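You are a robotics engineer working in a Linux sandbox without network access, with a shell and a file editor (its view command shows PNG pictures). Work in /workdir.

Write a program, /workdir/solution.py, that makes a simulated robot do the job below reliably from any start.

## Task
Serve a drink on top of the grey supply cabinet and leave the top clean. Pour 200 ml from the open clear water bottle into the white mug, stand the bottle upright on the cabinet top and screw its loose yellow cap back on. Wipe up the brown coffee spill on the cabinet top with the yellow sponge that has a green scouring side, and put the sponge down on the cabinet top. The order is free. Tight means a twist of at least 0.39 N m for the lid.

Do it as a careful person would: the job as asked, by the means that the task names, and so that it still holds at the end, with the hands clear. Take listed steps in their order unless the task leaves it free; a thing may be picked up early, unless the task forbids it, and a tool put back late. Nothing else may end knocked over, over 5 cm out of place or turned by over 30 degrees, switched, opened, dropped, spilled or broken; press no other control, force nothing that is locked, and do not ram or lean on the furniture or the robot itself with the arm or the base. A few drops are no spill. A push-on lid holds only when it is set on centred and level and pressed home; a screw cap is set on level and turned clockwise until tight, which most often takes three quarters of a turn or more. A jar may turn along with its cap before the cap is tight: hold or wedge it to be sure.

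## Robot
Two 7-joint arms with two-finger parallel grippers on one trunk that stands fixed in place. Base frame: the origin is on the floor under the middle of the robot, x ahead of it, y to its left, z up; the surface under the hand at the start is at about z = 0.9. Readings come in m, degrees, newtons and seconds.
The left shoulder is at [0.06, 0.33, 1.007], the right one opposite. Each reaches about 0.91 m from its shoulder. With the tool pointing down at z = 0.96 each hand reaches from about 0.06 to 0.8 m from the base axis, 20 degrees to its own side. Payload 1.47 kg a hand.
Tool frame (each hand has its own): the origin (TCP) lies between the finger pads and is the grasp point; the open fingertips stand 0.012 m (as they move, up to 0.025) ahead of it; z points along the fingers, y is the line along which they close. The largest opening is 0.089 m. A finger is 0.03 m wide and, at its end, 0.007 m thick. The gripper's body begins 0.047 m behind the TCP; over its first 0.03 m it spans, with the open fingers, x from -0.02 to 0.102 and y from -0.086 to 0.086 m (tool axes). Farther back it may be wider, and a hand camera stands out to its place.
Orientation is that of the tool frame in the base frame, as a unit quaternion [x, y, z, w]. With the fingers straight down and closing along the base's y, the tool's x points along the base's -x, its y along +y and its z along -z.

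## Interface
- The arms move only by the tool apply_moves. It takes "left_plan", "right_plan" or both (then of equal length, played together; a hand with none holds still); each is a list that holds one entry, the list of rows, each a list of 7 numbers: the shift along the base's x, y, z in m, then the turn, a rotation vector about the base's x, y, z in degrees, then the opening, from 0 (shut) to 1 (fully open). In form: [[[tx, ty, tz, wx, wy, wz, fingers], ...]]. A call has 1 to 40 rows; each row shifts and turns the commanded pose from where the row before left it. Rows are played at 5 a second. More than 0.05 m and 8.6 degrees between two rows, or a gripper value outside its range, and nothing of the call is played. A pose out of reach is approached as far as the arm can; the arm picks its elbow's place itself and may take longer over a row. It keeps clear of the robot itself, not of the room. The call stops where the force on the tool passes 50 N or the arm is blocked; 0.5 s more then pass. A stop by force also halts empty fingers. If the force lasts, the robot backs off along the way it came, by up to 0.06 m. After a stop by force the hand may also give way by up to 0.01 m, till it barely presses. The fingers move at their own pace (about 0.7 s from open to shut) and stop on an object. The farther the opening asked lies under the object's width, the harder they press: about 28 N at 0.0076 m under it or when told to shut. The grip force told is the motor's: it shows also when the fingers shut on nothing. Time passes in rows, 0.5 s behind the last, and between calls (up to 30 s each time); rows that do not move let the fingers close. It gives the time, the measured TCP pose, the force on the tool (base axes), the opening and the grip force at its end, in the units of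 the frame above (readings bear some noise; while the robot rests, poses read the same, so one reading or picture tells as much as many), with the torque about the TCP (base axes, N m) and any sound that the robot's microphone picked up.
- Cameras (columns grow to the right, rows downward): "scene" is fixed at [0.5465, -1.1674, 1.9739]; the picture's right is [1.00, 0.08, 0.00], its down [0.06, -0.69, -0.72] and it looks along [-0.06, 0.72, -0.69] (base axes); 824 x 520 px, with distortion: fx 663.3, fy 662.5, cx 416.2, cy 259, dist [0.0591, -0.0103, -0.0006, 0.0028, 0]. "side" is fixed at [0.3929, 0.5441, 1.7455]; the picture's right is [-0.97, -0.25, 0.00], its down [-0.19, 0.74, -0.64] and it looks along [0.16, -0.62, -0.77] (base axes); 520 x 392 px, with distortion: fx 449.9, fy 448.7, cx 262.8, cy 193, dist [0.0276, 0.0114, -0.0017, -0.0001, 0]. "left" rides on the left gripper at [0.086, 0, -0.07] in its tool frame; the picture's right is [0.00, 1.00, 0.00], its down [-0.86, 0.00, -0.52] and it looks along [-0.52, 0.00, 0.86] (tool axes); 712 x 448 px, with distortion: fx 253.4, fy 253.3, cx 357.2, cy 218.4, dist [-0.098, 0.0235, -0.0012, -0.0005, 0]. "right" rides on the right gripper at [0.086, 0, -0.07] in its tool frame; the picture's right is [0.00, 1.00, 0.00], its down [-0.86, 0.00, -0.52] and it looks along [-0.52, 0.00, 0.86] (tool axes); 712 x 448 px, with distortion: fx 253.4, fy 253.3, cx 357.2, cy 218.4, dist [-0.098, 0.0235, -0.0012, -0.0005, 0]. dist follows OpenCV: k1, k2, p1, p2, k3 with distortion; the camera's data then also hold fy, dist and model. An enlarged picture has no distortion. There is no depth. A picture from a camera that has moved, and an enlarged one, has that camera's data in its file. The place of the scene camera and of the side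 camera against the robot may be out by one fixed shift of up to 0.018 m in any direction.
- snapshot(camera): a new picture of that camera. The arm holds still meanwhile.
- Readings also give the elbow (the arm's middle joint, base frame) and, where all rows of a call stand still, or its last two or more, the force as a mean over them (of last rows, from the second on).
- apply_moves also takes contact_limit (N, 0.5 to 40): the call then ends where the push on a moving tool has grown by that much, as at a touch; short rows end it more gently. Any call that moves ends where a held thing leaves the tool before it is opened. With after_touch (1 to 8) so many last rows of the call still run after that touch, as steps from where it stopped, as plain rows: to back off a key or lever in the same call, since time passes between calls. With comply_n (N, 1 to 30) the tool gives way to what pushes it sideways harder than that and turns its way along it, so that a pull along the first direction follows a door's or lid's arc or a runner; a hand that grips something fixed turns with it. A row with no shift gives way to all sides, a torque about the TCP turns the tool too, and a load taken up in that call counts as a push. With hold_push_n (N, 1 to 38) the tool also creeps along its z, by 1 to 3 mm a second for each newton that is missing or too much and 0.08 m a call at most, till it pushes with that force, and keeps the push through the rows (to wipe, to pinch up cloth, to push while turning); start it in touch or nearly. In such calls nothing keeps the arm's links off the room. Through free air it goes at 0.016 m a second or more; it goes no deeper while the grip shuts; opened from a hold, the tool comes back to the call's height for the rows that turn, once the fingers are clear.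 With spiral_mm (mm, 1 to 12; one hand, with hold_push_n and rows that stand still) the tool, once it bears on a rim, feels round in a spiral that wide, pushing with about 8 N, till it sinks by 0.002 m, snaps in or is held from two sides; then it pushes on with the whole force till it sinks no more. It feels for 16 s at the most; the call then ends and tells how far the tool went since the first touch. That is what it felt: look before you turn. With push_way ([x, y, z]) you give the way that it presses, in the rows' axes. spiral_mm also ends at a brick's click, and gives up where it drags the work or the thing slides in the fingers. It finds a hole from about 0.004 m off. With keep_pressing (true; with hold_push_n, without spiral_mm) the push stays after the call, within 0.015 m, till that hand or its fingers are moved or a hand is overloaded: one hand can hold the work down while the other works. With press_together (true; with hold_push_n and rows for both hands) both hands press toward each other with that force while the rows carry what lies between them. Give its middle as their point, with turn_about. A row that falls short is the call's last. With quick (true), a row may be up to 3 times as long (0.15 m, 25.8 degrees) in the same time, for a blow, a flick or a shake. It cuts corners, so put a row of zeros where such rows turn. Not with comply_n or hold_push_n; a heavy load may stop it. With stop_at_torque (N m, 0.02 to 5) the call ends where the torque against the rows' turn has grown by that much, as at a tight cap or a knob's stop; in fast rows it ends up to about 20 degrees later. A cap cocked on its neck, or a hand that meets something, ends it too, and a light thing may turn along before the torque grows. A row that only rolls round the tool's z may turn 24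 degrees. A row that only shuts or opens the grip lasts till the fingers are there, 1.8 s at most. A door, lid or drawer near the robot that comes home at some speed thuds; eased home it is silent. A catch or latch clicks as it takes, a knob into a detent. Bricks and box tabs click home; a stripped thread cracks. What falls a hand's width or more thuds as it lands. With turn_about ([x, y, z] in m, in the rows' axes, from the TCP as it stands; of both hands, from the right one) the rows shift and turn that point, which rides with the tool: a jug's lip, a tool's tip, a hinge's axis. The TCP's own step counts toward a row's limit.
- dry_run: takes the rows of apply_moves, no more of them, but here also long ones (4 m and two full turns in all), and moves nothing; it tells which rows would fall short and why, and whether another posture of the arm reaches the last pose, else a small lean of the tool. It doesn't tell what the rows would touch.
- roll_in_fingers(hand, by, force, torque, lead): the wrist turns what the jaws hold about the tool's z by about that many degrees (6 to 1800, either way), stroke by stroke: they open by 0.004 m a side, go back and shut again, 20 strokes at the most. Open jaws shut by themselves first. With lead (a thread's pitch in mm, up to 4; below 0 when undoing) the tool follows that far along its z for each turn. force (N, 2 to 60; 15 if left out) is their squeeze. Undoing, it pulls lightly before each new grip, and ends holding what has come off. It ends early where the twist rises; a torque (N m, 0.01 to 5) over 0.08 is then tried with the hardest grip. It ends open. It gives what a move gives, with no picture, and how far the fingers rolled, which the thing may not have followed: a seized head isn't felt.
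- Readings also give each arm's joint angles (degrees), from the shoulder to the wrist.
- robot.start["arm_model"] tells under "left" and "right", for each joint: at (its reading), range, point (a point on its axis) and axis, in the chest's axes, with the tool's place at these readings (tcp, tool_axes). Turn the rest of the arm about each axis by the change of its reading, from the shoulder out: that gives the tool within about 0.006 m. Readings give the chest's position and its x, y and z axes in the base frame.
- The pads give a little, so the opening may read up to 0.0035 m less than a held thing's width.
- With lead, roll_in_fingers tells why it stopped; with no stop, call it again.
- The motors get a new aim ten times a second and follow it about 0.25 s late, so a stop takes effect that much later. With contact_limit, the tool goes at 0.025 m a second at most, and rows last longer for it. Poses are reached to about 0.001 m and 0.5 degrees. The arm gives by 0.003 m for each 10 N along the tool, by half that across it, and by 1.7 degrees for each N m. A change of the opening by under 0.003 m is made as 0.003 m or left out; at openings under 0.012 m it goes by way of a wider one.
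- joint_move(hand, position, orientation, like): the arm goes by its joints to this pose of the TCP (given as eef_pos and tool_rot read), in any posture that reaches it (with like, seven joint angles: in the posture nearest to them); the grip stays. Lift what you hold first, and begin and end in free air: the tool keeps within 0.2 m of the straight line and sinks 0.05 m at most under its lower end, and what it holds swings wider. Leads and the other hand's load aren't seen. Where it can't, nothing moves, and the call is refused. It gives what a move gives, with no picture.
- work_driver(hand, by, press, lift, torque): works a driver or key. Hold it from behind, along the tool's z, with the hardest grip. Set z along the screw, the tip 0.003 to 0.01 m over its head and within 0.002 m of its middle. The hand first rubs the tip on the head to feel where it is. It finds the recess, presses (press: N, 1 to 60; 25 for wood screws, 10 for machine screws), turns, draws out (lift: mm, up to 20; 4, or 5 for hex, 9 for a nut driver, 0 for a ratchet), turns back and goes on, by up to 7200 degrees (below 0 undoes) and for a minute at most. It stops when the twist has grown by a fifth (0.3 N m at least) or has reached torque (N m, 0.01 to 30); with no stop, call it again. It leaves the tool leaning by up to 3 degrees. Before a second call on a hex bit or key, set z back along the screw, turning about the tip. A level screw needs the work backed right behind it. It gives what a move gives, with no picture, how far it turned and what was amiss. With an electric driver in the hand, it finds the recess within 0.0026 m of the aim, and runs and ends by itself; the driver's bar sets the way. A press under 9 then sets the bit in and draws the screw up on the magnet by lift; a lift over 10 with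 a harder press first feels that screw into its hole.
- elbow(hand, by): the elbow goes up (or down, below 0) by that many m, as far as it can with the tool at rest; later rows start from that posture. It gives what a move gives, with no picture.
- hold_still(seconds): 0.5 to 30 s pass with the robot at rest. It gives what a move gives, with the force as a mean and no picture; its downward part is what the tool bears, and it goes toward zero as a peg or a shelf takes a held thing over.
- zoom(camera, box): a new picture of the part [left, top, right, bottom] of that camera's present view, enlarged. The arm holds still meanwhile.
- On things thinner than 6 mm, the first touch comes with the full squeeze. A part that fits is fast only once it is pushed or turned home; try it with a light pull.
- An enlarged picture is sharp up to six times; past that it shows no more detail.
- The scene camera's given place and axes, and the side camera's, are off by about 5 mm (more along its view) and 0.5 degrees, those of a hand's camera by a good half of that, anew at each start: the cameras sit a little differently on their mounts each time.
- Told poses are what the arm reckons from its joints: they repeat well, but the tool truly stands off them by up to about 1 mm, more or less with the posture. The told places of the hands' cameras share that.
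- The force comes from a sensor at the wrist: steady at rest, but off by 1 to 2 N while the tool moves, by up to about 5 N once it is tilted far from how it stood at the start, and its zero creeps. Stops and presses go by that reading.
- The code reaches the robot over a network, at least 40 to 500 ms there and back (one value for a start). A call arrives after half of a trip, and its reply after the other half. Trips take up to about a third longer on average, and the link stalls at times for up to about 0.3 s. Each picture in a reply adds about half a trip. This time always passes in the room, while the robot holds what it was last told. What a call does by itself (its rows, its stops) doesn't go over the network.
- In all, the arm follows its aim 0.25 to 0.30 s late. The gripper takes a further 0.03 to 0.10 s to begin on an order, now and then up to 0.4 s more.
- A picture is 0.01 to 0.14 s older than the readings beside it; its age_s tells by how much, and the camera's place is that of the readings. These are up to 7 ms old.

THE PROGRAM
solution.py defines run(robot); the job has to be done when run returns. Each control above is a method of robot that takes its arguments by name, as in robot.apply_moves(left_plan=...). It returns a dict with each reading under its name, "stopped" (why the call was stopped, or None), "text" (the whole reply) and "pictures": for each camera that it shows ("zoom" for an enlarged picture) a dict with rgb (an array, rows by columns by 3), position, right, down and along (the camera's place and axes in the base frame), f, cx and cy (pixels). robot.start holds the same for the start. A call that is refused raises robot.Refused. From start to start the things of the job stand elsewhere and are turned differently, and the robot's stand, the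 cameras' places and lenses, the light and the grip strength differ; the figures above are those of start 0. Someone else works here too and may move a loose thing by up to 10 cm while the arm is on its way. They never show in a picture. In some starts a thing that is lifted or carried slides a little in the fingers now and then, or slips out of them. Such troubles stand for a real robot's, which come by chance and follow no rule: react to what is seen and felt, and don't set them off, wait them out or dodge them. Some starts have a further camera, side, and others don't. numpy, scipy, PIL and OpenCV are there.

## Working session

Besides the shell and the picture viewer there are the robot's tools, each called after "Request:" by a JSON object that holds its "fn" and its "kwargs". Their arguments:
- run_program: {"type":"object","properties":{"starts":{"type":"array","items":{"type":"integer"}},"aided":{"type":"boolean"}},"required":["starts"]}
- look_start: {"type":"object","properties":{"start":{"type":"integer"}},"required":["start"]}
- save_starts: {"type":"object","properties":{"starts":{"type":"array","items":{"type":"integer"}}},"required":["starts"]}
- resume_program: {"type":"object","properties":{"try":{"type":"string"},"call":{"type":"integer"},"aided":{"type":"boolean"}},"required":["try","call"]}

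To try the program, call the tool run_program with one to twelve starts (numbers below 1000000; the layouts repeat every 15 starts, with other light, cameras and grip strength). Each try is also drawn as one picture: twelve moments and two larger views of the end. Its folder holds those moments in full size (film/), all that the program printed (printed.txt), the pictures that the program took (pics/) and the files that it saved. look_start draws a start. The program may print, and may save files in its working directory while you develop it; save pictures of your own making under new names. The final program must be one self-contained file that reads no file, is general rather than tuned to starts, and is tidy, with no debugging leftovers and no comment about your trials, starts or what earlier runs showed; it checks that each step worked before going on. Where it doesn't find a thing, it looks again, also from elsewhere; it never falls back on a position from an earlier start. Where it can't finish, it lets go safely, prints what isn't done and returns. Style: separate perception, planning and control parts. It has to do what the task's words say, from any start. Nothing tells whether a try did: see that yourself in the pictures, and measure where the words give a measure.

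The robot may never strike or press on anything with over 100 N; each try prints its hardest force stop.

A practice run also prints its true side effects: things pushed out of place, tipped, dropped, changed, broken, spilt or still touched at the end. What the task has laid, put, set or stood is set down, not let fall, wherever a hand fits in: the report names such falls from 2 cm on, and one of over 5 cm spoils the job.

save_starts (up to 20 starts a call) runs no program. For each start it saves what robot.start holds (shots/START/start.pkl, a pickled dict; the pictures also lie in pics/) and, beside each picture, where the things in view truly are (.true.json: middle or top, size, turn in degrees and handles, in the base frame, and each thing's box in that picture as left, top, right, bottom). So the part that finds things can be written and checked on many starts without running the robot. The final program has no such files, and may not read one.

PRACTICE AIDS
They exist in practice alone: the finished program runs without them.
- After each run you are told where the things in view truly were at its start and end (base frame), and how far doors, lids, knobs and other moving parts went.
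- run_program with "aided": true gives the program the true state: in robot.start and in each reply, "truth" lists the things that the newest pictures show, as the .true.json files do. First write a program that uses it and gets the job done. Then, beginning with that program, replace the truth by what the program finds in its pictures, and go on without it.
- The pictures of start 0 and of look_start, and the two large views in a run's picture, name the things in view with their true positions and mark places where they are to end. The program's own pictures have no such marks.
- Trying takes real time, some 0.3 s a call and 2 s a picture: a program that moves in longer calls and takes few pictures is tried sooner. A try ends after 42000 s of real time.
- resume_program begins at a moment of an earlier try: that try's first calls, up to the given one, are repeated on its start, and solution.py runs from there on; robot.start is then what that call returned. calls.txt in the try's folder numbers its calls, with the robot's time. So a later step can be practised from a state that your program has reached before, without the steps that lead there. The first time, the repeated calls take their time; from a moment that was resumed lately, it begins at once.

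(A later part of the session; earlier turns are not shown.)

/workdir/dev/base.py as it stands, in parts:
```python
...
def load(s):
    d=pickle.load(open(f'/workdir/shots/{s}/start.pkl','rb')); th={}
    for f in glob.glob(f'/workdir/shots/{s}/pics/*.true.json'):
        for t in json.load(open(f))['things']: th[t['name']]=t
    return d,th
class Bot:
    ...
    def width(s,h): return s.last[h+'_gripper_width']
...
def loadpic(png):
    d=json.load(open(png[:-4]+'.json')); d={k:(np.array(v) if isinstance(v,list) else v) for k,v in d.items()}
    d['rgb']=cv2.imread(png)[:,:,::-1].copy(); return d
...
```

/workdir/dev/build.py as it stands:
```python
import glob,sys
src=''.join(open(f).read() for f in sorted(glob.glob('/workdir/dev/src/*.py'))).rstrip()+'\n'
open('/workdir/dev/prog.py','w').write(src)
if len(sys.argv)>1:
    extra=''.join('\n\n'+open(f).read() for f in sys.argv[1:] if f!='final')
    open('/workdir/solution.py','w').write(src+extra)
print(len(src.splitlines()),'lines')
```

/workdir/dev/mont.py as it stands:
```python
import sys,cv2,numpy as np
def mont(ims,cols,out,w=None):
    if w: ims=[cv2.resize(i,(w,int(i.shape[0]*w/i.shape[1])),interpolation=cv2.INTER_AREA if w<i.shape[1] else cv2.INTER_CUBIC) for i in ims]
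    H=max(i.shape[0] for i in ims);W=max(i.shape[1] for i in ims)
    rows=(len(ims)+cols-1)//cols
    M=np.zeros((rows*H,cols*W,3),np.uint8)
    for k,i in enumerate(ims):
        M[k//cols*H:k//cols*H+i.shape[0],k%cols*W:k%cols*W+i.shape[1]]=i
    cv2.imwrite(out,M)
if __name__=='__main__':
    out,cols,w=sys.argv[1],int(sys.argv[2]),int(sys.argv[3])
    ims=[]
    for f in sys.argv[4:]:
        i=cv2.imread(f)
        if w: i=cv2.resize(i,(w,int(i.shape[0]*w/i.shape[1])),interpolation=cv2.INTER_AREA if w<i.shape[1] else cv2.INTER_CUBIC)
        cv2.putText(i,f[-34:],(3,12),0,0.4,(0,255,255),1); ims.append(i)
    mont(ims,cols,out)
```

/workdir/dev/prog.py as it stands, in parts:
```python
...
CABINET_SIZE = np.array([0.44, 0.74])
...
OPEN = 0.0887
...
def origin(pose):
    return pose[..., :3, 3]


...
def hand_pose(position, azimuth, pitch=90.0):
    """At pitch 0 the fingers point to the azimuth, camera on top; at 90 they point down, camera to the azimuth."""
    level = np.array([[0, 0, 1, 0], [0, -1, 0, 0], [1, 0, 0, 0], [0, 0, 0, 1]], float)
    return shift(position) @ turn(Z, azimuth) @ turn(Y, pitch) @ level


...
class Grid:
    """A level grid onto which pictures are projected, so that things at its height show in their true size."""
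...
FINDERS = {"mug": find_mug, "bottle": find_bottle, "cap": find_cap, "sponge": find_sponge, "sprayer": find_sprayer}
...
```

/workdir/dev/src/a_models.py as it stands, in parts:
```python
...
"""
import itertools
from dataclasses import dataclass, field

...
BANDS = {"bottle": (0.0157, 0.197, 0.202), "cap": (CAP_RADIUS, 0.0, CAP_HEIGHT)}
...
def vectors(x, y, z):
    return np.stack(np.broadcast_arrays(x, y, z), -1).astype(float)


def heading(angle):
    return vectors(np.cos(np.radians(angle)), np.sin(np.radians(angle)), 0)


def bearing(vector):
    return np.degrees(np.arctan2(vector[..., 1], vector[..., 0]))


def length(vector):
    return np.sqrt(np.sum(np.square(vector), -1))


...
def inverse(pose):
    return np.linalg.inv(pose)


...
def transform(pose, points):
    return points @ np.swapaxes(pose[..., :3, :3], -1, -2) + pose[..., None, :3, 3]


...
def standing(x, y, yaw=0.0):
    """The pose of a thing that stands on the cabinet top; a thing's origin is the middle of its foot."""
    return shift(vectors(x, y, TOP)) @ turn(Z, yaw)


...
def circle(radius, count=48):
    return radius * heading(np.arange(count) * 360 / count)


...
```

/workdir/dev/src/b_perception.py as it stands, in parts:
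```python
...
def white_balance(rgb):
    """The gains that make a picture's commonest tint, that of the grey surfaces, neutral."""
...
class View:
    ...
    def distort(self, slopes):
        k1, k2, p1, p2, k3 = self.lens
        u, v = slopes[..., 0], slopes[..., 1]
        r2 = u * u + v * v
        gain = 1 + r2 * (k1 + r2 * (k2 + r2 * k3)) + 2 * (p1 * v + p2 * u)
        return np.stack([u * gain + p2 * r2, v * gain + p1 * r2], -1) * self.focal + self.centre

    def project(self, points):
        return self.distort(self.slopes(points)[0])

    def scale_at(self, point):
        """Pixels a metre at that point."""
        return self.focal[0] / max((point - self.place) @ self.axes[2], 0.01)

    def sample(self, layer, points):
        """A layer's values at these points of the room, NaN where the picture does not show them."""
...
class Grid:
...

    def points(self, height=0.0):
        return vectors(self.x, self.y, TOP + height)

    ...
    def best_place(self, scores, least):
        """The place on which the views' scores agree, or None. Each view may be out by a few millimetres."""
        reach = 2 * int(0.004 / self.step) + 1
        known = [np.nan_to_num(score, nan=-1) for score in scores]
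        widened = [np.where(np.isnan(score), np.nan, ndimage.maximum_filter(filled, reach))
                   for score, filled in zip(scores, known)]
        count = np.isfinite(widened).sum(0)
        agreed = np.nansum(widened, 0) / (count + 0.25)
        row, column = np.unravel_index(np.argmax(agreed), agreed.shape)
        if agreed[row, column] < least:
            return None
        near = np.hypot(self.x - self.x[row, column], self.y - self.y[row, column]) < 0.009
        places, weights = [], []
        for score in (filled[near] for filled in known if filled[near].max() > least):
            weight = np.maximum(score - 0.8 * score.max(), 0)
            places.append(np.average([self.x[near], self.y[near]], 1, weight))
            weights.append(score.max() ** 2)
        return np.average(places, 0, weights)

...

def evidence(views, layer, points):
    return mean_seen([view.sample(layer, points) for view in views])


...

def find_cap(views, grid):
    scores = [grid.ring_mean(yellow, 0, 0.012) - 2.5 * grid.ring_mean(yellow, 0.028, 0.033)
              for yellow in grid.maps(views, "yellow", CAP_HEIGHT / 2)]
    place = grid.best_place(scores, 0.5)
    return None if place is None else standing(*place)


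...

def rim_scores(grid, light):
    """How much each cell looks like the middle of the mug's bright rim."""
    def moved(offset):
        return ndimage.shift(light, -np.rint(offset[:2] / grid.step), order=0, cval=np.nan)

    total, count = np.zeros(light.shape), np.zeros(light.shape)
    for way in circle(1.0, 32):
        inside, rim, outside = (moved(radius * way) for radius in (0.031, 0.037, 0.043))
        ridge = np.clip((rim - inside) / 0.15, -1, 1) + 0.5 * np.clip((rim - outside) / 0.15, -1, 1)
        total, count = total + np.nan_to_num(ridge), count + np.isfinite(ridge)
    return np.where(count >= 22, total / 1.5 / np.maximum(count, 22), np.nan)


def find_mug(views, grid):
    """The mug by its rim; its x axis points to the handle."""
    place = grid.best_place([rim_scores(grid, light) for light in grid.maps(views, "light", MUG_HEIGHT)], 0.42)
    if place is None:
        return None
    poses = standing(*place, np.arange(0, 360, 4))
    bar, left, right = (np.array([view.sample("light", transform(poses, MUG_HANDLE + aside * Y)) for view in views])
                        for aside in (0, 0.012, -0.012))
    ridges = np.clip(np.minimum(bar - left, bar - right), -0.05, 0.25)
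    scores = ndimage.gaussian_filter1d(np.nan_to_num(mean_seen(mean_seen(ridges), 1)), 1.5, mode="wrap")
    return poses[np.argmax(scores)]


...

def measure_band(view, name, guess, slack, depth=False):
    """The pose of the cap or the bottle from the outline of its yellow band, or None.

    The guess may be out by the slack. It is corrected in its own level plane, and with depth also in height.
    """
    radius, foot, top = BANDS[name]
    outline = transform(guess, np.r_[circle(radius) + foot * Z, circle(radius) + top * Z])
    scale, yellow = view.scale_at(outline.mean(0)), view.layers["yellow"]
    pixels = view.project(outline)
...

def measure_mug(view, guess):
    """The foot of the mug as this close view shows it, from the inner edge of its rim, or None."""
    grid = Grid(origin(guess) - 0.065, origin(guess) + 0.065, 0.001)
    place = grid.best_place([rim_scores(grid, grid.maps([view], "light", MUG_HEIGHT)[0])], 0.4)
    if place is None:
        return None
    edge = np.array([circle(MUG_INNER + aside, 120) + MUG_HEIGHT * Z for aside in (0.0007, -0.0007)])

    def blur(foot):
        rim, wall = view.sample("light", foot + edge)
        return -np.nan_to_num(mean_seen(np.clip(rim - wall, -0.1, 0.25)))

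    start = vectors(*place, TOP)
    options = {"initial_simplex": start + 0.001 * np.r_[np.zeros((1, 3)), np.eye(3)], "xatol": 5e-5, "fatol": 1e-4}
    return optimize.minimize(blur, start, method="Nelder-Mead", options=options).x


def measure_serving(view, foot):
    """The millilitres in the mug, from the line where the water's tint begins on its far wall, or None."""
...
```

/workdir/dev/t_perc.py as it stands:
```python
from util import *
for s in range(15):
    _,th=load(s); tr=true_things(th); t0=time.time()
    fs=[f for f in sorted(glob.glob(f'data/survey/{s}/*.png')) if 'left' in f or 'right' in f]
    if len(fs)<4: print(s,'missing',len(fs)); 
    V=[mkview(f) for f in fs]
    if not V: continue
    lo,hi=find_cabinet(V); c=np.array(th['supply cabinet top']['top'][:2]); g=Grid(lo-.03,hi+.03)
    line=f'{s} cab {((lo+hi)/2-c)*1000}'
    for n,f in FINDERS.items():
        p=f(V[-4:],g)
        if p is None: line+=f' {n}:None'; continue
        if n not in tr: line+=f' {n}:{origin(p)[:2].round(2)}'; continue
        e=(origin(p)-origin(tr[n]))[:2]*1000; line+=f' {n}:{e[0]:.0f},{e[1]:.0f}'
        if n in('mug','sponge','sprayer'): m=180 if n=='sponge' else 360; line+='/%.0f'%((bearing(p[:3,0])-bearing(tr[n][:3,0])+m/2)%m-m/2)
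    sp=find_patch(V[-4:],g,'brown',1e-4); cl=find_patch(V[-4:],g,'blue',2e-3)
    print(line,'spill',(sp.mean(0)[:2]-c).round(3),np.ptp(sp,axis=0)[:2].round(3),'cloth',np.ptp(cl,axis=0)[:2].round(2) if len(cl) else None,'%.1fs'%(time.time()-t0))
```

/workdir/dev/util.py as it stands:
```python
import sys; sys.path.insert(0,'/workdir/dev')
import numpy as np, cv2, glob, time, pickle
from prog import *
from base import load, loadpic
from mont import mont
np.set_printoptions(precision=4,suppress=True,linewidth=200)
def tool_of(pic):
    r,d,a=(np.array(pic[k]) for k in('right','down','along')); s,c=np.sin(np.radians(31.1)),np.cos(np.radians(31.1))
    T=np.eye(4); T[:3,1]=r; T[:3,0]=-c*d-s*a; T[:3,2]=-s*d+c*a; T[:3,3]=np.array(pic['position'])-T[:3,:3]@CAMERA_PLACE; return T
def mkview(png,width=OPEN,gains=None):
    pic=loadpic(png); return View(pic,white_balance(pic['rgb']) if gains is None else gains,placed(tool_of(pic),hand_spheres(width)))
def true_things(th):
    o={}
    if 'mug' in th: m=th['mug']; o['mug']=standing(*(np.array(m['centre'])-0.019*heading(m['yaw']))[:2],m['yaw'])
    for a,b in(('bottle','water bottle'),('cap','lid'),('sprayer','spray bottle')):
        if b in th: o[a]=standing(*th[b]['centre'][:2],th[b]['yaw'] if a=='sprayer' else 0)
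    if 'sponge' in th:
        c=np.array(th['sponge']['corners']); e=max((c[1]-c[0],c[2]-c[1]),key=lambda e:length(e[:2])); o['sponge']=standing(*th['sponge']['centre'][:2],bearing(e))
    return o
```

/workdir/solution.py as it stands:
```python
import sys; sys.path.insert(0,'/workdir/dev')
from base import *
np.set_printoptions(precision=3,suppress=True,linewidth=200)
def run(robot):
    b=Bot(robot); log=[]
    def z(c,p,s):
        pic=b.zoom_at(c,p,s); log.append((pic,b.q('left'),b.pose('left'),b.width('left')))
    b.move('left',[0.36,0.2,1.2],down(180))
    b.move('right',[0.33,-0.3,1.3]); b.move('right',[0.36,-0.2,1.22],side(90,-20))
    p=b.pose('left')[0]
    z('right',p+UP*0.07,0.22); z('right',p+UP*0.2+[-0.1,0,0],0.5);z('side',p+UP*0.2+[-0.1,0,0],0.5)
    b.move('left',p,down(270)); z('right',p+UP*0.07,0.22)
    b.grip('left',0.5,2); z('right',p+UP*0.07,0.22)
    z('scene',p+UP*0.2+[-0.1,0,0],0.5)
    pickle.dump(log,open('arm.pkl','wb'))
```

```bash
cd /workdir; cat > dev/t3.py <<'E'
from util import *
import prog
rec={}
orig=Grid.best_place
def spy(self,scores,least): rec['s']=scores; return orig(self,scores,least)
Grid.best_place=spy
res={n:[] for n in('mug','bottle','cap','sprayer')}
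for s in range(15):
    _,th=load(s); tr=true_things(th); c=np.array(th['supply cabinet top']['top'][:2]); g=Grid(c-CABINET_SIZE/2-.02,c+CABINET_SIZE/2+.02)
    fs=[f for f in sorted(glob.glob(f'data/survey/{s}/*.png')) if 'left' in f or 'right' in f]
    V=[mkview(f) for f in fs]
    for n in res:
        if n not in tr: continue
        FINDERS[n](V,g); d=np.hypot(g.x-tr[n][0,3],g.y-tr[n][1,3])
        for f,sc in zip(fs,rec['s']):
            t=np.nan_to_num(sc[d<.012],nan=-9).max(); fl=np.nan_to_num(np.where(d>.03,sc,-9),nan=-9); i=np.unravel_index(fl.argmax(),fl.shape)
            res[n].append((t,fl.max(),f[12:-4],g.x[i],g.y[i]))
for n,r in res.items():
    t=np.array([a[0] for a in r]); print(n,'unseen',(t<-5).sum(),'of',len(t),'true pct',np.percentile(t[t>-5],[0,5,10,25,50,90]).round(2),'false',np.percentile([a[1] for a in r],[50,75,90,97,100]).round(2))
    print('  worst false',[(a[2],round(float(a[1]),2),round(float(a[3]),2),round(float(a[4]),2)) for a in sorted(r,key=lambda a:-a[1])[:5]])
    print('  worst true',[(a[2],round(float(a[0]),2)) for a in sorted([a for a in r if a[0]>-5])[:6]])
E
python dev/t3.py
```

```text
mug unseen 5 of 90 true pct [0.74 0.84 0.88 0.93 0.97 0.99] false [0.44 0.5  0.58 0.61 0.66]
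  worst false [('2/000_right', 0.66, 0.71, -0.05), ('7/008_left', 0.63, 0.71, -0.09), ('7/002_left', 0.61, 0.71, -0.11), ('2/003_right', 0.61, 0.71, -0.05), ('7/003_right', 0.6, 0.7, -0.07)]
  worst true [('4/003_right', 0.74), ('4/000_right', 0.77), ('8/000_right', 0.83), ('11/003_right', 0.83), ('1/005_right', 0.84), ('7/008_left', 0.85)]
bottle unseen 13 of 90 true pct [-0.03  0.15  0.19  0.27  0.35  0.42] false [0.24 0.29 0.34 0.38 0.41]
  worst false [('11/003_right', 0.41, 0.34, -0.02), ('9/003_right', 0.39, 0.37, -0.05), ('13/003_right', 0.38, 0.35, -0.04), ('1/003_right', 0.38, 0.34, -0.04), ('6/003_right', 0.37, 0.35, -0.05)]
  worst true [('0/002_left', -0.03), ('5/000_left', 0.08), ('8/006_right', 0.08), ('4/000_left', 0.14), ('14/002_left', 0.16), ('10/000_right', 0.18)]
cap unseen 0 of 90 true pct [0.38 1.   1.   1.   1.   1.  ] false [0.46 0.54 0.62 0.65 0.72]
  worst false [('5/002_left', 0.72, 0.75, -0.52), ('4/003_right', 0.68, 0.7, 0.1), ('1/003_right', 0.65, 0.64, 0.1), ('13/003_right', 0.65, 0.75, -0.03), ('3/003_right', 0.65, 0.69, 0.09)]
  worst true [('12/000_right', 0.38), ('12/003_right', 1.0), ('8/000_left', 1.0), ('12/002_left', 1.0), ('0/008_left', 1.0), ('10/008_left', 1.0)]
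sprayer unseen 22 of 84 true pct [0.42 0.49 0.5  0.57 0.62 0.68] false [0.47 0.53 0.58 0.66 0.69]
  worst false [('11/000_right', 0.69, 0.64, 0.19), ('4/000_left', 0.69, 0.64, 0.11), ('2/003_right', 0.68, 0.6, 0.09), ('7/003_right', 0.64, 0.59, 0.09), ('10/003_right', 0.62, 0.6, 0.04)]
  worst true [('0/000_left', 0.42), ('10/002_left', 0.45), ('0/008_left', 0.45), ('10/000_left', 0.49), ('0/002_left', 0.49), ('5/003_right', 0.5)]
```

```bash
cd /workdir; cat > dev/t2.py <<'E'
from util import *
out=[]
for f in ('11/003_right','0/002_left','5/000_left','4/000_left','12/000_right','10/000_right'):
    pic=loadpic(f'data/survey/{f}.png'); V=mkview(f'data/survey/{f}.png')
    im=np.clip(pic['rgb'][:,:,::-1]*1.4,0,255).astype(np.uint8); y=V.layers['yellow']
    s=int(f.split('/')[0]); tr=true_things(load(s)[1]); u=V.project(origin(tr['bottle'])+.2*Z).astype(int)
    g=cv2.cvtColor((y*255).astype(np.uint8),cv2.COLOR_GRAY2BGR)
    pad=lambda i:np.pad(i,((40,40),(40,40),(0,0)))[u[1]:u[1]+80,u[0]:u[0]+80]
    full=np.where(y[...,None]>.3,np.array([255,0,255],np.uint8),im)
    out.append(np.hstack([full,np.vstack([cv2.resize(pad(i),(224,224),interpolation=cv2.INTER_NEAREST) for i in(im,g)])]))
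mont(out,2,'view/a.png',760)
E
python dev/t2.py
```

```text
(no output)
```

View /workdir/view/a.png

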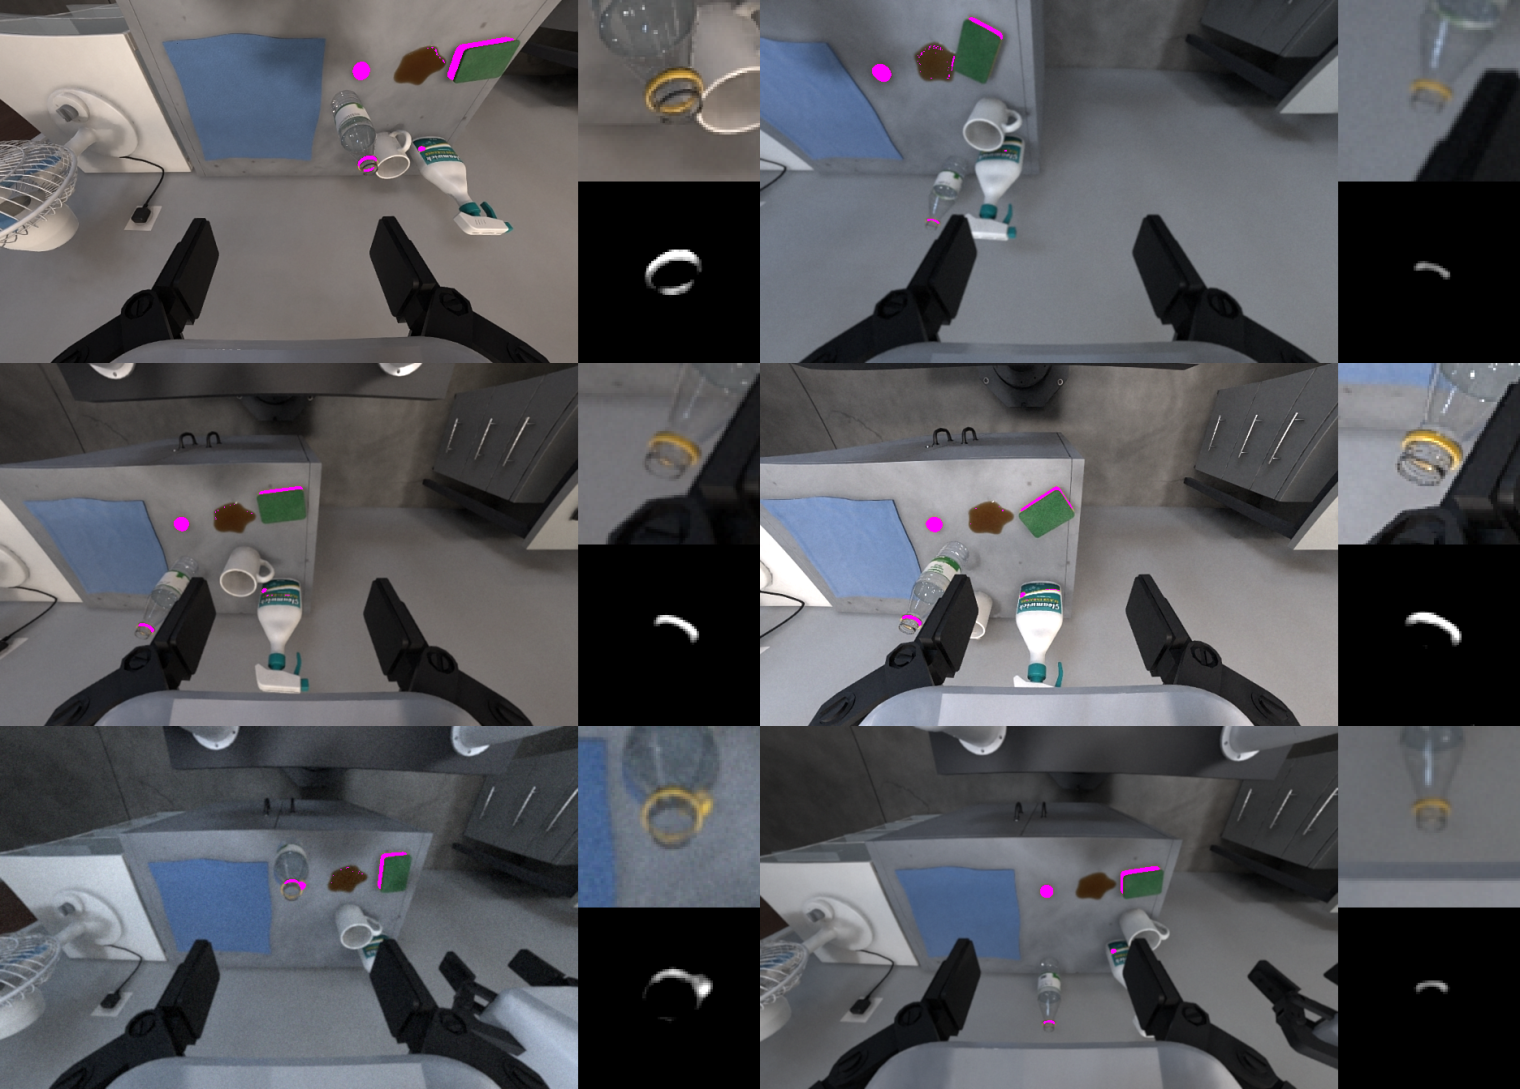

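```bash
cd /workdir; python - <<'E'
p='dev/src/b_perception.py'; s=open(p).read()
def cut(s,a,b,new=''):
    i=s.index(a); j=s.index(b,i); return s[:i]+new+s[j:]
s=cut(s,'def find_cap(','def rim_scores','''def sight_bands(view, name, level):
    """Where the yellow blobs of a view would put the cap or the bottle, if its axis is the level's z.

    Each blob gives two places for the thing's foot: one from the known height of its band over the level, one
    from the band's known width. The third value is the ratio of their distances: near 1 for the real thing.
    """
    radius, foot, top = BANDS[name]
    eye = transform(inverse(level), view.place[None])[0]
    for rays, neighbours in view.yellow_blobs:
        rays = rays @ level[:3, :3]
        middle = bearing(rays.mean(0))
        sideways = (bearing(rays) - middle + 180) % 360 - 180
        spread = np.radians(np.ptp(sideways)) / 2
        if spread > 1.2:
            continue
        way = heading(middle + (sideways.min() + sideways.max()) / 2)
        rises = rays[:, 2] / length(rays[:, :2])
        by_width = radius / np.sin(spread)
        by_height = (foot - eye[2]) / min(rises.min(), -1e-3) + radius
        if name == "cap":
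            far = (top - eye[2]) / min(rises.max(), -1e-3) - radius
            if abs(far - by_height) > 0.009 + 0.02 * far:
                continue
            by_height = (by_height + far) / 2
        height = eye[2] + rises.mean() * (by_width - radius / 2) - (foot + top) / 2
        places = transform(level, np.array([eye * (X + Y) + by_height * way, eye * (X + Y) + by_width * way + height * Z]))
        yield Sighting(places[0], places[1], by_width / max(by_height, 1e-3), neighbours)


def find_band(views, grid, name):
    """The cap, or the clear bottle by the yellow ring on its neck: the place that most views agree on."""
    backdrops = ("green", "teal") if name == "cap" else ("green", "teal", "brown")
    places = np.array([seen.by_height for view in views for seen in sight_bands(view, name, standing(0, 0))
                       if 0.82 < seen.ratio < 1.25 and grid.contains(seen.by_height)
                       and sum(seen.neighbours[layer] for layer in backdrops) < 0.1])
    if not len(places):
        return None
    agree = length(places[:, None] - places) < 0.015
    best = agree[np.argmax(agree.sum(1))]
    if agree[~best].sum(1).max(initial=0) >= best.sum():
        return None
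    return standing(*np.median(places[best], 0)[:2])


def find_cap(views, grid):
    return find_band(views, grid, "cap")


def find_bottle(views, grid):
    return find_band(views, grid, "bottle")


''')
s=cut(s,'def measure_band','def measure_mug','''def measure_from_above(view, name, guess, slack):
    """The foot of the cap or the bottle on the level of the guess and within the slack of it, or None."""
    places = [seen.by_height for seen in sight_bands(view, name, guess) if 0.85 < seen.ratio < 1.2]
    return nearest(places, origin(guess), slack)


def measure_from_side(view, guess, slack):
    """The foot of the bottle, in all three directions, from a camera about level with its ring; or None."""
    return nearest([seen.by_width for seen in sight_bands(view, "bottle", guess)], origin(guess), slack)


def nearest(places, point, slack):
    return min((place for place in places if length(place - point) < slack), key=lambda p: length(p - point), default=None)


''')
s=s.replace('''    def scale_at(self, point):
        """Pixels a metre at that point."""
        return self.focal[0] / max((point - self.place) @ self.axes[2], 0.01)
''','''    def rays(self, pixels):
        """The lines of sight of these pixels, in the base's axes."""
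        slopes = (pixels - self.centre) / self.focal
        for _ in range(12):
            slopes = slopes + (pixels - self.distort(slopes)) / self.focal
        return vectors(*slopes.T, 1) @ self.axes

    @functools.cached_property
    def yellow_blobs(self):
        """For each whole yellow blob, the lines of sight of its outline and the colours around it."""
        mask = ndimage.binary_closing(self.layers["yellow"] > 0.3, iterations=2, border_value=0)
        labels, _ = ndimage.label(mask, np.ones((3, 3)))
        blobs = []
        for index, window in enumerate(ndimage.find_objects(labels), 1):
            extent = max(part.stop - part.start for part in window)
            if extent < 8 or any(part.start <= 2 or part.stop >= size - 2 for part, size in zip(window, mask.shape)):
                continue
            reach = 3 + min(extent // 6, 12)
            window = tuple(slice(max(part.start - reach, 0), part.stop + reach) for part in window)
            blob = labels[window] == index
            around = ndimage.binary_dilation(blob, iterations=reach) & ~ndimage.binary_dilation(blob)
            outline = np.argwhere(blob & ~ndimage.binary_erosion(blob))[:, ::-1] + [window[1].start, window[0].start]
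            corners = (outline[:, None] + circle(0.3, 4)[:, :2]).reshape(-1, 2)
            blobs.append((self.rays(corners), {name: layer[window][around].mean() for name, layer in self.layers.items()}))
        return blobs
''')
s=s.replace('''    def points(self, height=0.0):''','''    def contains(self, point):
        return self.x[0, 0] < point[0] < self.x[-1, 0] and self.y[0, 0] < point[1] < self.y[0, -1]

    def points(self, height=0.0):''')
s=s.replace('''def evidence(views''','''Sighting = collections.namedtuple("Sighting", "by_height by_width ratio neighbours")


def evidence(views''')
s=s.replace('''        count = np.isfinite(widened).sum(0)
        agreed = np.nansum(widened, 0) / (count + 0.25)
''','''        agreed = np.nansum(widened, 0) / (np.isfinite(widened).sum(0) + 0.1)
''').replace('MUG_HEIGHT)], 0.42)','MUG_HEIGHT)], 0.66)').replace('MUG_HEIGHT)[0])], 0.4)','MUG_HEIGHT)[0])], 0.6)')
open(p,'w').write(s)
p='dev/src/a_models.py'; s=open(p).read()
s=s.replace('import itertools\n','import collections\nimport functools\nimport itertools\n')
open(p,'w').write(s)
E
python dev/build.py; cat > dev/t3.py <<'E'
from util import *
res={n:[] for n in('bottle','cap')}
for s in range(15):
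    _,th=load(s); tr=true_things(th); c=np.array(th['supply cabinet top']['top'][:2]); g=Grid(c-CABINET_SIZE/2-.02,c+CABINET_SIZE/2+.02)
    for f in [f for f in sorted(glob.glob(f'data/survey/{s}/*.png')) if 'left' in f or 'right' in f]:
        V=mkview(f)
        for n in res:
            hit=False
            for z in sight_bands(V,n,standing(0,0)):
                e=length(z.by_height-origin(tr[n])); nb=sum(z.neighbours[l] for l in(('green','teal') if n=='cap' else ('green','teal','brown')))
                if g.contains(z.by_height): res[n].append((e,z.ratio,nb,f[12:-4])); hit|=e<.015
            vis=np.isfinite(V.sample('light',transform(tr[n],circle(.016,8)+BANDS[n][2]*Z))).all()
            if vis and not hit: print('missed',n,f)
for n,r in res.items():
    t=np.array([a[:3] for a in r if a[0]<.015]); print(n,len(t),'err',np.percentile(t[:,0],[50,90,100]),'ratio',np.percentile(t[:,1],[0,5,50,95,100]),'nb',np.percentile(t[:,2],[50,90,95,100]))
    print('  false',[(a[3],round(float(a[0]),3),round(float(a[1]),2),round(float(a[2]),2)) for a in r if a[0]>=.015 and .7<a[1]<1.5 and a[2]<.25])
E
python dev/t3.py
```

```text
637 lines
bottle 75 err [0.0044 0.0083 0.0114] ratio [0.9248 0.9651 1.0387 1.1628 2.0712] nb [0.0001 0.0033 0.0227 0.1598]
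  false [('1/000_right', 0.193, 1.47, 0.0), ('12/000_left', 0.033, 1.49, 0.0), ('14/000_left', 0.036, 1.45, 0.0)]
cap 90 err [0.0031 0.0054 0.012 ] ratio [0.5846 0.9303 0.9706 0.9946 1.0103] nb [0. 0. 0. 0.]
  false [('0/000_right', 0.141, 1.47, 0.0), ('0/003_right', 0.131, 1.09, 0.0), ('0/005_right', 0.138, 1.3, 0.0), ('0/005_right', 0.099, 1.01, 0.0), ('3/002_left', 0.133, 1.45, 0.0), ('3/002_left', 0.146, 1.03, 0.24), ('3/008_left', 0.126, 0.95, 0.0), ('3/008_left', 0.152, 1.22, 0.17), ('12/003_right', 0.054, 0.76, 0.0), ('13/008_left', 0.089, 1.21, 0.0)]
```

```bash
cd /workdir; python - <<'E'
p='dev/src/b_perception.py'; s=open(p).read()
s=s.replace('''        """For each whole yellow blob, the lines of sight of its outline and the colours around it."""''','''        """For each whole yellow blob: the lines of sight of its outline, its solidity and the colours around it."""''')
s=s.replace('''            blobs.append((self.rays(corners), {name: layer[window][around].mean() for name, layer in self.layers.items()}))''','''            solidity = self.layers["yellow"][window][blob].sum() / cv2.contourArea(cv2.convexHull(np.float32(corners)))
            neighbours = {name: layer[window][around].mean() for name, layer in self.layers.items()}
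            blobs.append((self.rays(corners), solidity, neighbours))''')
s=s.replace('for rays, neighbours in view.yellow_blobs','for rays, solidity, neighbours in view.yellow_blobs')
s=s.replace('if abs(far - by_height) > 0.009 + 0.02 * far:','if solidity < 0.75 or abs(far - by_height) > 0.006 + 0.015 * far:')
open(p,'w').write(s)
E
python dev/build.py; python dev/t3.py; python dev/t_perc.py | cut -c1-110; ls data/009 data/010 data/011 | grep png | tr '\n' ' '
```

```text
639 lines
missed cap data/survey/12/000_right.png
bottle 75 err [0.0044 0.0083 0.0114] ratio [0.9248 0.9651 1.0387 1.1628 2.0712] nb [0.0001 0.0033 0.0227 0.1598]
  false [('1/000_right', 0.193, 1.47, 0.0), ('12/000_left', 0.033, 1.49, 0.0), ('14/000_left', 0.036, 1.45, 0.0)]
cap 89 err [0.0031 0.0054 0.0099] ratio [0.8998 0.9329 0.9707 0.9947 1.0103] nb [0. 0. 0. 0.]
  false []
0 cab [-7.  4.] mug:-4,0/-2 bottle:-1,-2 cap:-3,-1 sponge:-3,-0/-0 sprayer:3,7/-180 spill [-0.106  0.178] [0.0
1 cab [-5.  6.] mug:-1,4/0 bottle:2,3 cap:1,1 sponge:0,2/1 sprayer:-3,-0/-175 spill [-0.102  0.181] [0.07  0.0
2 cab [-3.  0.] mug:-0,-1/-1 bottle:-2,-3 cap:2,-1 sponge:3,-3/-0 sprayer:-5,-2/175 spill [-0.1    0.178] [0.0
3 cab [-3.  2.] mug:-1,-1/-3 bottle:1,-2 cap:1,-2 sponge:1,-3/-0 sprayer:[0.65 0.1 ] spill [-0.102  0.176] [0.
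4 cab [-5.  4.] mug:-0,-1/-3 bottle:0,-0 cap:-0,-0 sponge:-0,0/-0 sprayer:-5,-0/-180 spill [-0.103  0.18 ] [0.
5 cab [-5.  4.] mug:-2,1/-2 bottle:-3,1 cap:-0,1 sponge:1,-0/-0 sprayer:-7,2/175 spill [-0.102  0.18 ] [0.068 
6 cab [-3.  6.] mug:2,1/3 bottle:3,2 cap:3,2 sponge:3,2/0 sprayer:-2,2/-175 spill [-0.1    0.182] [0.068 0.092
7 cab [-7.  2.] mug:-3,-4/1 bottle:-7,-3 cap:-1,-3 sponge:-2,-4/-0 sprayer:-7,-2/-180 spill [-0.104  0.176] [0
8 cab [-5.  4.] mug:3,-4/5 bottle:-2,-1 cap:1,-2 sponge:2,-1/0 sprayer:-3,1/-180 spill [-0.1    0.178] [0.068 
9 cab [-7.  2.] mug:-1,-0/-2 bottle:1,-1 cap:-0,-2 sponge:-0,-1/-0 sprayer:-4,0/-175 spill [-0.103  0.178] [0.
10 cab [-5.  4.] mug:-2,1/-4 bottle:-6,1 cap:1,2 sponge:0,-0/1 sprayer:-3,-2/-180 spill [-0.102  0.18 ] [0.068
11 cab [-5.  2.] mug:-1,-2/-1 bottle:1,-2 cap:1,-3 sponge:1,-3/1 sprayer:-4,-1/-170 spill [-0.102  0.178] [0.0
12 cab [-7.  0.] mug:-2,-2/-2 bottle:None cap:-1,-2 sponge:-1,-3/-1 sprayer:-7,-2/-180 spill [-0.103  0.178] [
13 cab [-7.  2.] mug:-5,-3/-2 bottle:-5,-3 cap:-3,-2 sponge:-2,-3/-1 sprayer:-9,-2/175 spill [-0.105  0.177] [
14 cab [-7.  2.] mug:-2,-1/-2 bottle:1,2 cap:-2,-3 sponge:-2,-1/0 sprayer:-7,-2/-175 spill [-0.104  0.176] [0.
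082_zoom.png 092_left.png 098_left.png 099_zoom.png 104_right.png 107_left.png 108_right.png 110_left.png 113_right.png 116_right.png 117_right.png 121_right.png 122_zoom.png 164_zoom.png 000_left.png 000_right.png 000_scene.png 000_side.png 003_left.png 004_zoom.png 015_left.png 022_left.png 023_zoom.png 028_left.png 029_zoom.png 034_left.png 035_zoom.png 044_left.png 045_zoom.png 
```

```bash
cd /workdir; cat > dev/t2.py <<'E'
from util import *
out=[]
G=white_balance(loadpic('data/011/000_left.png')['rgb']); GR=white_balance(loadpic('data/011/000_right.png')['rgb']); print(G,GR)
for f in ('011/004_zoom','011/023_zoom','011/029_zoom','011/045_zoom'):
    pic=loadpic(f'data/{f}.png'); V=mkview(f'data/{f}.png',.043,G)
    t=cv2.GaussianBlur(V.layers['tan'],(0,0),3)
    out+=[np.clip(pic['rgb'][:,:,::-1]*1.6,0,255).astype(np.uint8),cv2.cvtColor(np.clip(100+t*1500,0,255).astype(np.uint8),cv2.COLOR_GRAY2BGR)]
mont(out[0::2]+out[1::2],4,'view/a.png',400)
for f in sorted(glob.glob('data/0*/*_right.png'))+sorted(glob.glob('data/009/*_left.png'))+['data/009/099_zoom.png']:
    if '000_' in f: continue
    V=mkview(f,.05,GR if 'right' in f else G); T=tool_of(loadpic(f))
    if 'right' in f:
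        lv=T@inverse(hand_pose(.122*Z,0,0)); print(f,origin(T),[(transform(inverse(T),z.by_width[None])[0]) for z in sight_bands(V,'bottle',lv) if length(z.by_width-origin(lv))<.04])
    else:
        lv=T@inverse(hand_pose(.0275*Z,0,90))
        print(f,origin(T),'held',[(transform(inverse(T),z.by_height[None])[0],round(z.ratio,2)) for z in sight_bands(V,'cap',lv) if length(z.by_height-origin(lv))<.02],
          [(n,z.by_height[:2],round(z.ratio,2)) for n in('cap','bottle') for z in sight_bands(V,n,standing(0,0)) if .8<z.ratio<1.3])
for n in ('024','046','052','058','064','070','074','082'):
    V=mkview(f'data/008/{n}_zoom.png',OPEN,G); t0=time.time(); ft=measure_mug(V,standing(.5,.086)); print(n,ft,None if ft is None else measure_serving(V,ft),time.time()-t0)
E
python dev/t2.py
```

```text
[1.0022 1.     1.0018] [0.9871 1.     1.0042]
data/008/071_right.png [0.4731 0.006  1.0239] [array([-0.1211, -0.0007,  0.0032])]
data/008/080_right.png [ 0.3595 -0.0481  1.0203] [array([-0.121 , -0.0006,  0.0042])]
data/009/104_right.png [ 0.3596 -0.0474  0.9957] []
data/009/108_right.png [ 0.3596 -0.0473  0.9956] []
data/009/113_right.png [ 0.3596 -0.0474  0.9956] []
data/009/116_right.png [ 0.3595 -0.0474  0.9956] []
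data/010/117_right.png [ 0.3592 -0.0475  0.9957] []
data/010/121_right.png [ 0.3593 -0.0475  1.0225] [array([-0.1122, -0.0003, -0.0076]), array([-0.1244, -0.0007,  0.0045])]
data/009/092_left.png [ 0.43   -0.1192  0.9805] held [] [('cap', array([ 0.4293, -0.1227]), np.float64(1.03))]
data/009/098_left.png [ 0.4298 -0.1187  1.1659] held [] []
data/009/107_left.png [ 0.3598 -0.0463  1.1606] held [(array([0.0012, 0.003 , 0.0275]), np.float64(0.9))] [('bottle', array([ 0.4377, -0.0311]), np.float64(1.14)), ('bottle', array([0.4262, 0.0118]), np.float64(1.01)), ('bottle', array([ 0.3586, -0.0486]), np.float64(0.97))]
data/009/110_left.png [ 0.3595 -0.0462  1.1458] held [] [('bottle', array([0.4273, 0.0088]), np.float64(1.07)), ('bottle', array([ 0.3591, -0.0496]), np.float64(0.87))]
data/009/099_zoom.png [ 0.4298 -0.1188  1.1659] held [] [('bottle', array([ 0.3594, -0.0501]), np.float64(1.07))]
024 [0.4958 0.092  0.9042] None 0.035895347595214844
046 [0.4972 0.0914 0.9025] 114.49141726926311 0.03145098686218262
052 [0.4977 0.0909 0.9018] 157.78649102654748 0.03187823295593262
058 [0.4973 0.0909 0.9019] 186.64987353140376 0.03274822235107422
064 [0.498  0.0904 0.9015] 218.3995942867456 0.033487796783447266
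070 [0.4984 0.0898 0.9006] 238.603962040145 0.02942204475402832
074 [0.497  0.091  0.9028] 229.94494728868813 0.03392791748046875
082 [0.4963 0.0896 0.9023] 229.94494728868813 0.029796600341796875
```

View /workdir/view/a.png

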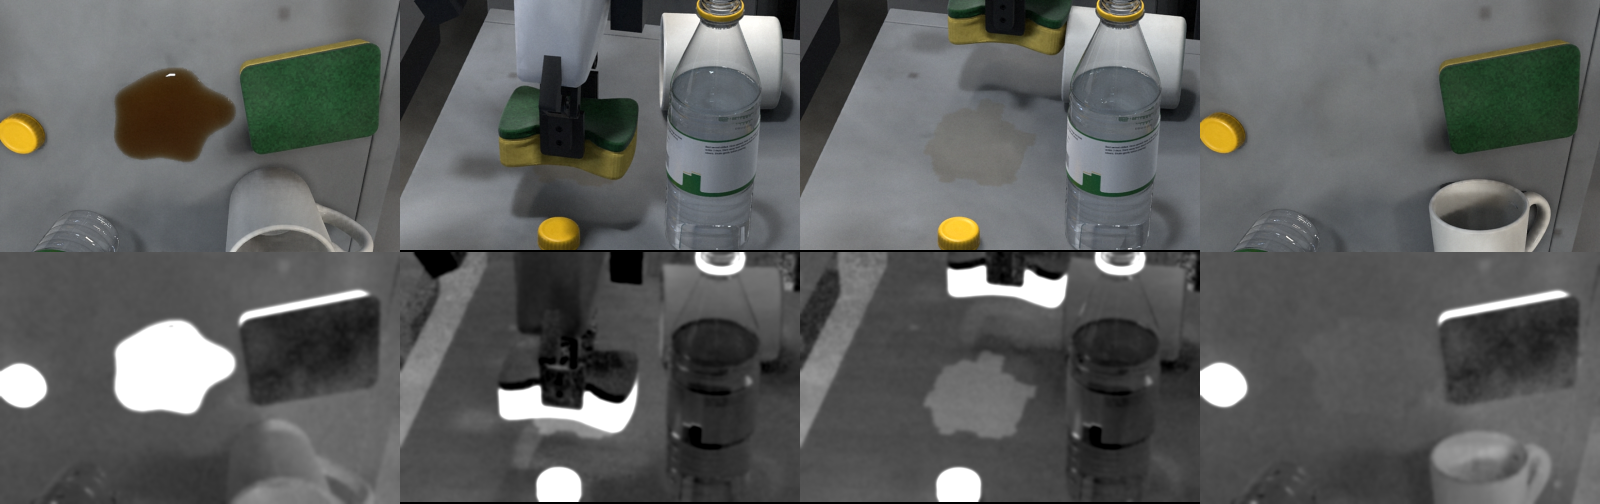

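```bash
cd /workdir; cat > dev/t2.py <<'E'
from util import *
out=[]
for f in ('009/099_zoom','009/107_left','009/110_left','010/121_right'):
    pic=loadpic(f'data/{f}.png'); V=mkview(f'data/{f}.png',.032,np.ones(3,np.float32)); T=tool_of(pic)
    im=np.clip(pic['rgb'][:,:,::-1]*1.3,0,255).astype(np.uint8); y=V.layers['yellow']
    cs,_=cv2.findContours((y>.3).astype(np.uint8),cv2.RETR_LIST,cv2.CHAIN_APPROX_NONE); cv2.drawContours(im,cs,-1,(255,0,255),1)
    if 'right' not in f:
        lv=T@inverse(hand_pose(.0275*Z,0,90))
        for p in V.project(transform(lv,np.r_[circle(.016),circle(.016)+.013*Z])): cv2.circle(im,tuple(p.astype(int)),1,(0,255,0),-1)
    if 'zoom' not in f: im=cv2.resize(im[(100 if 'left' in f else 0):,178:534][:224],None,fx=2,fy=2)
    out.append(im)
mont(out,2,'view/a.png')
E
python dev/t2.py
```

```text
(no output)
```

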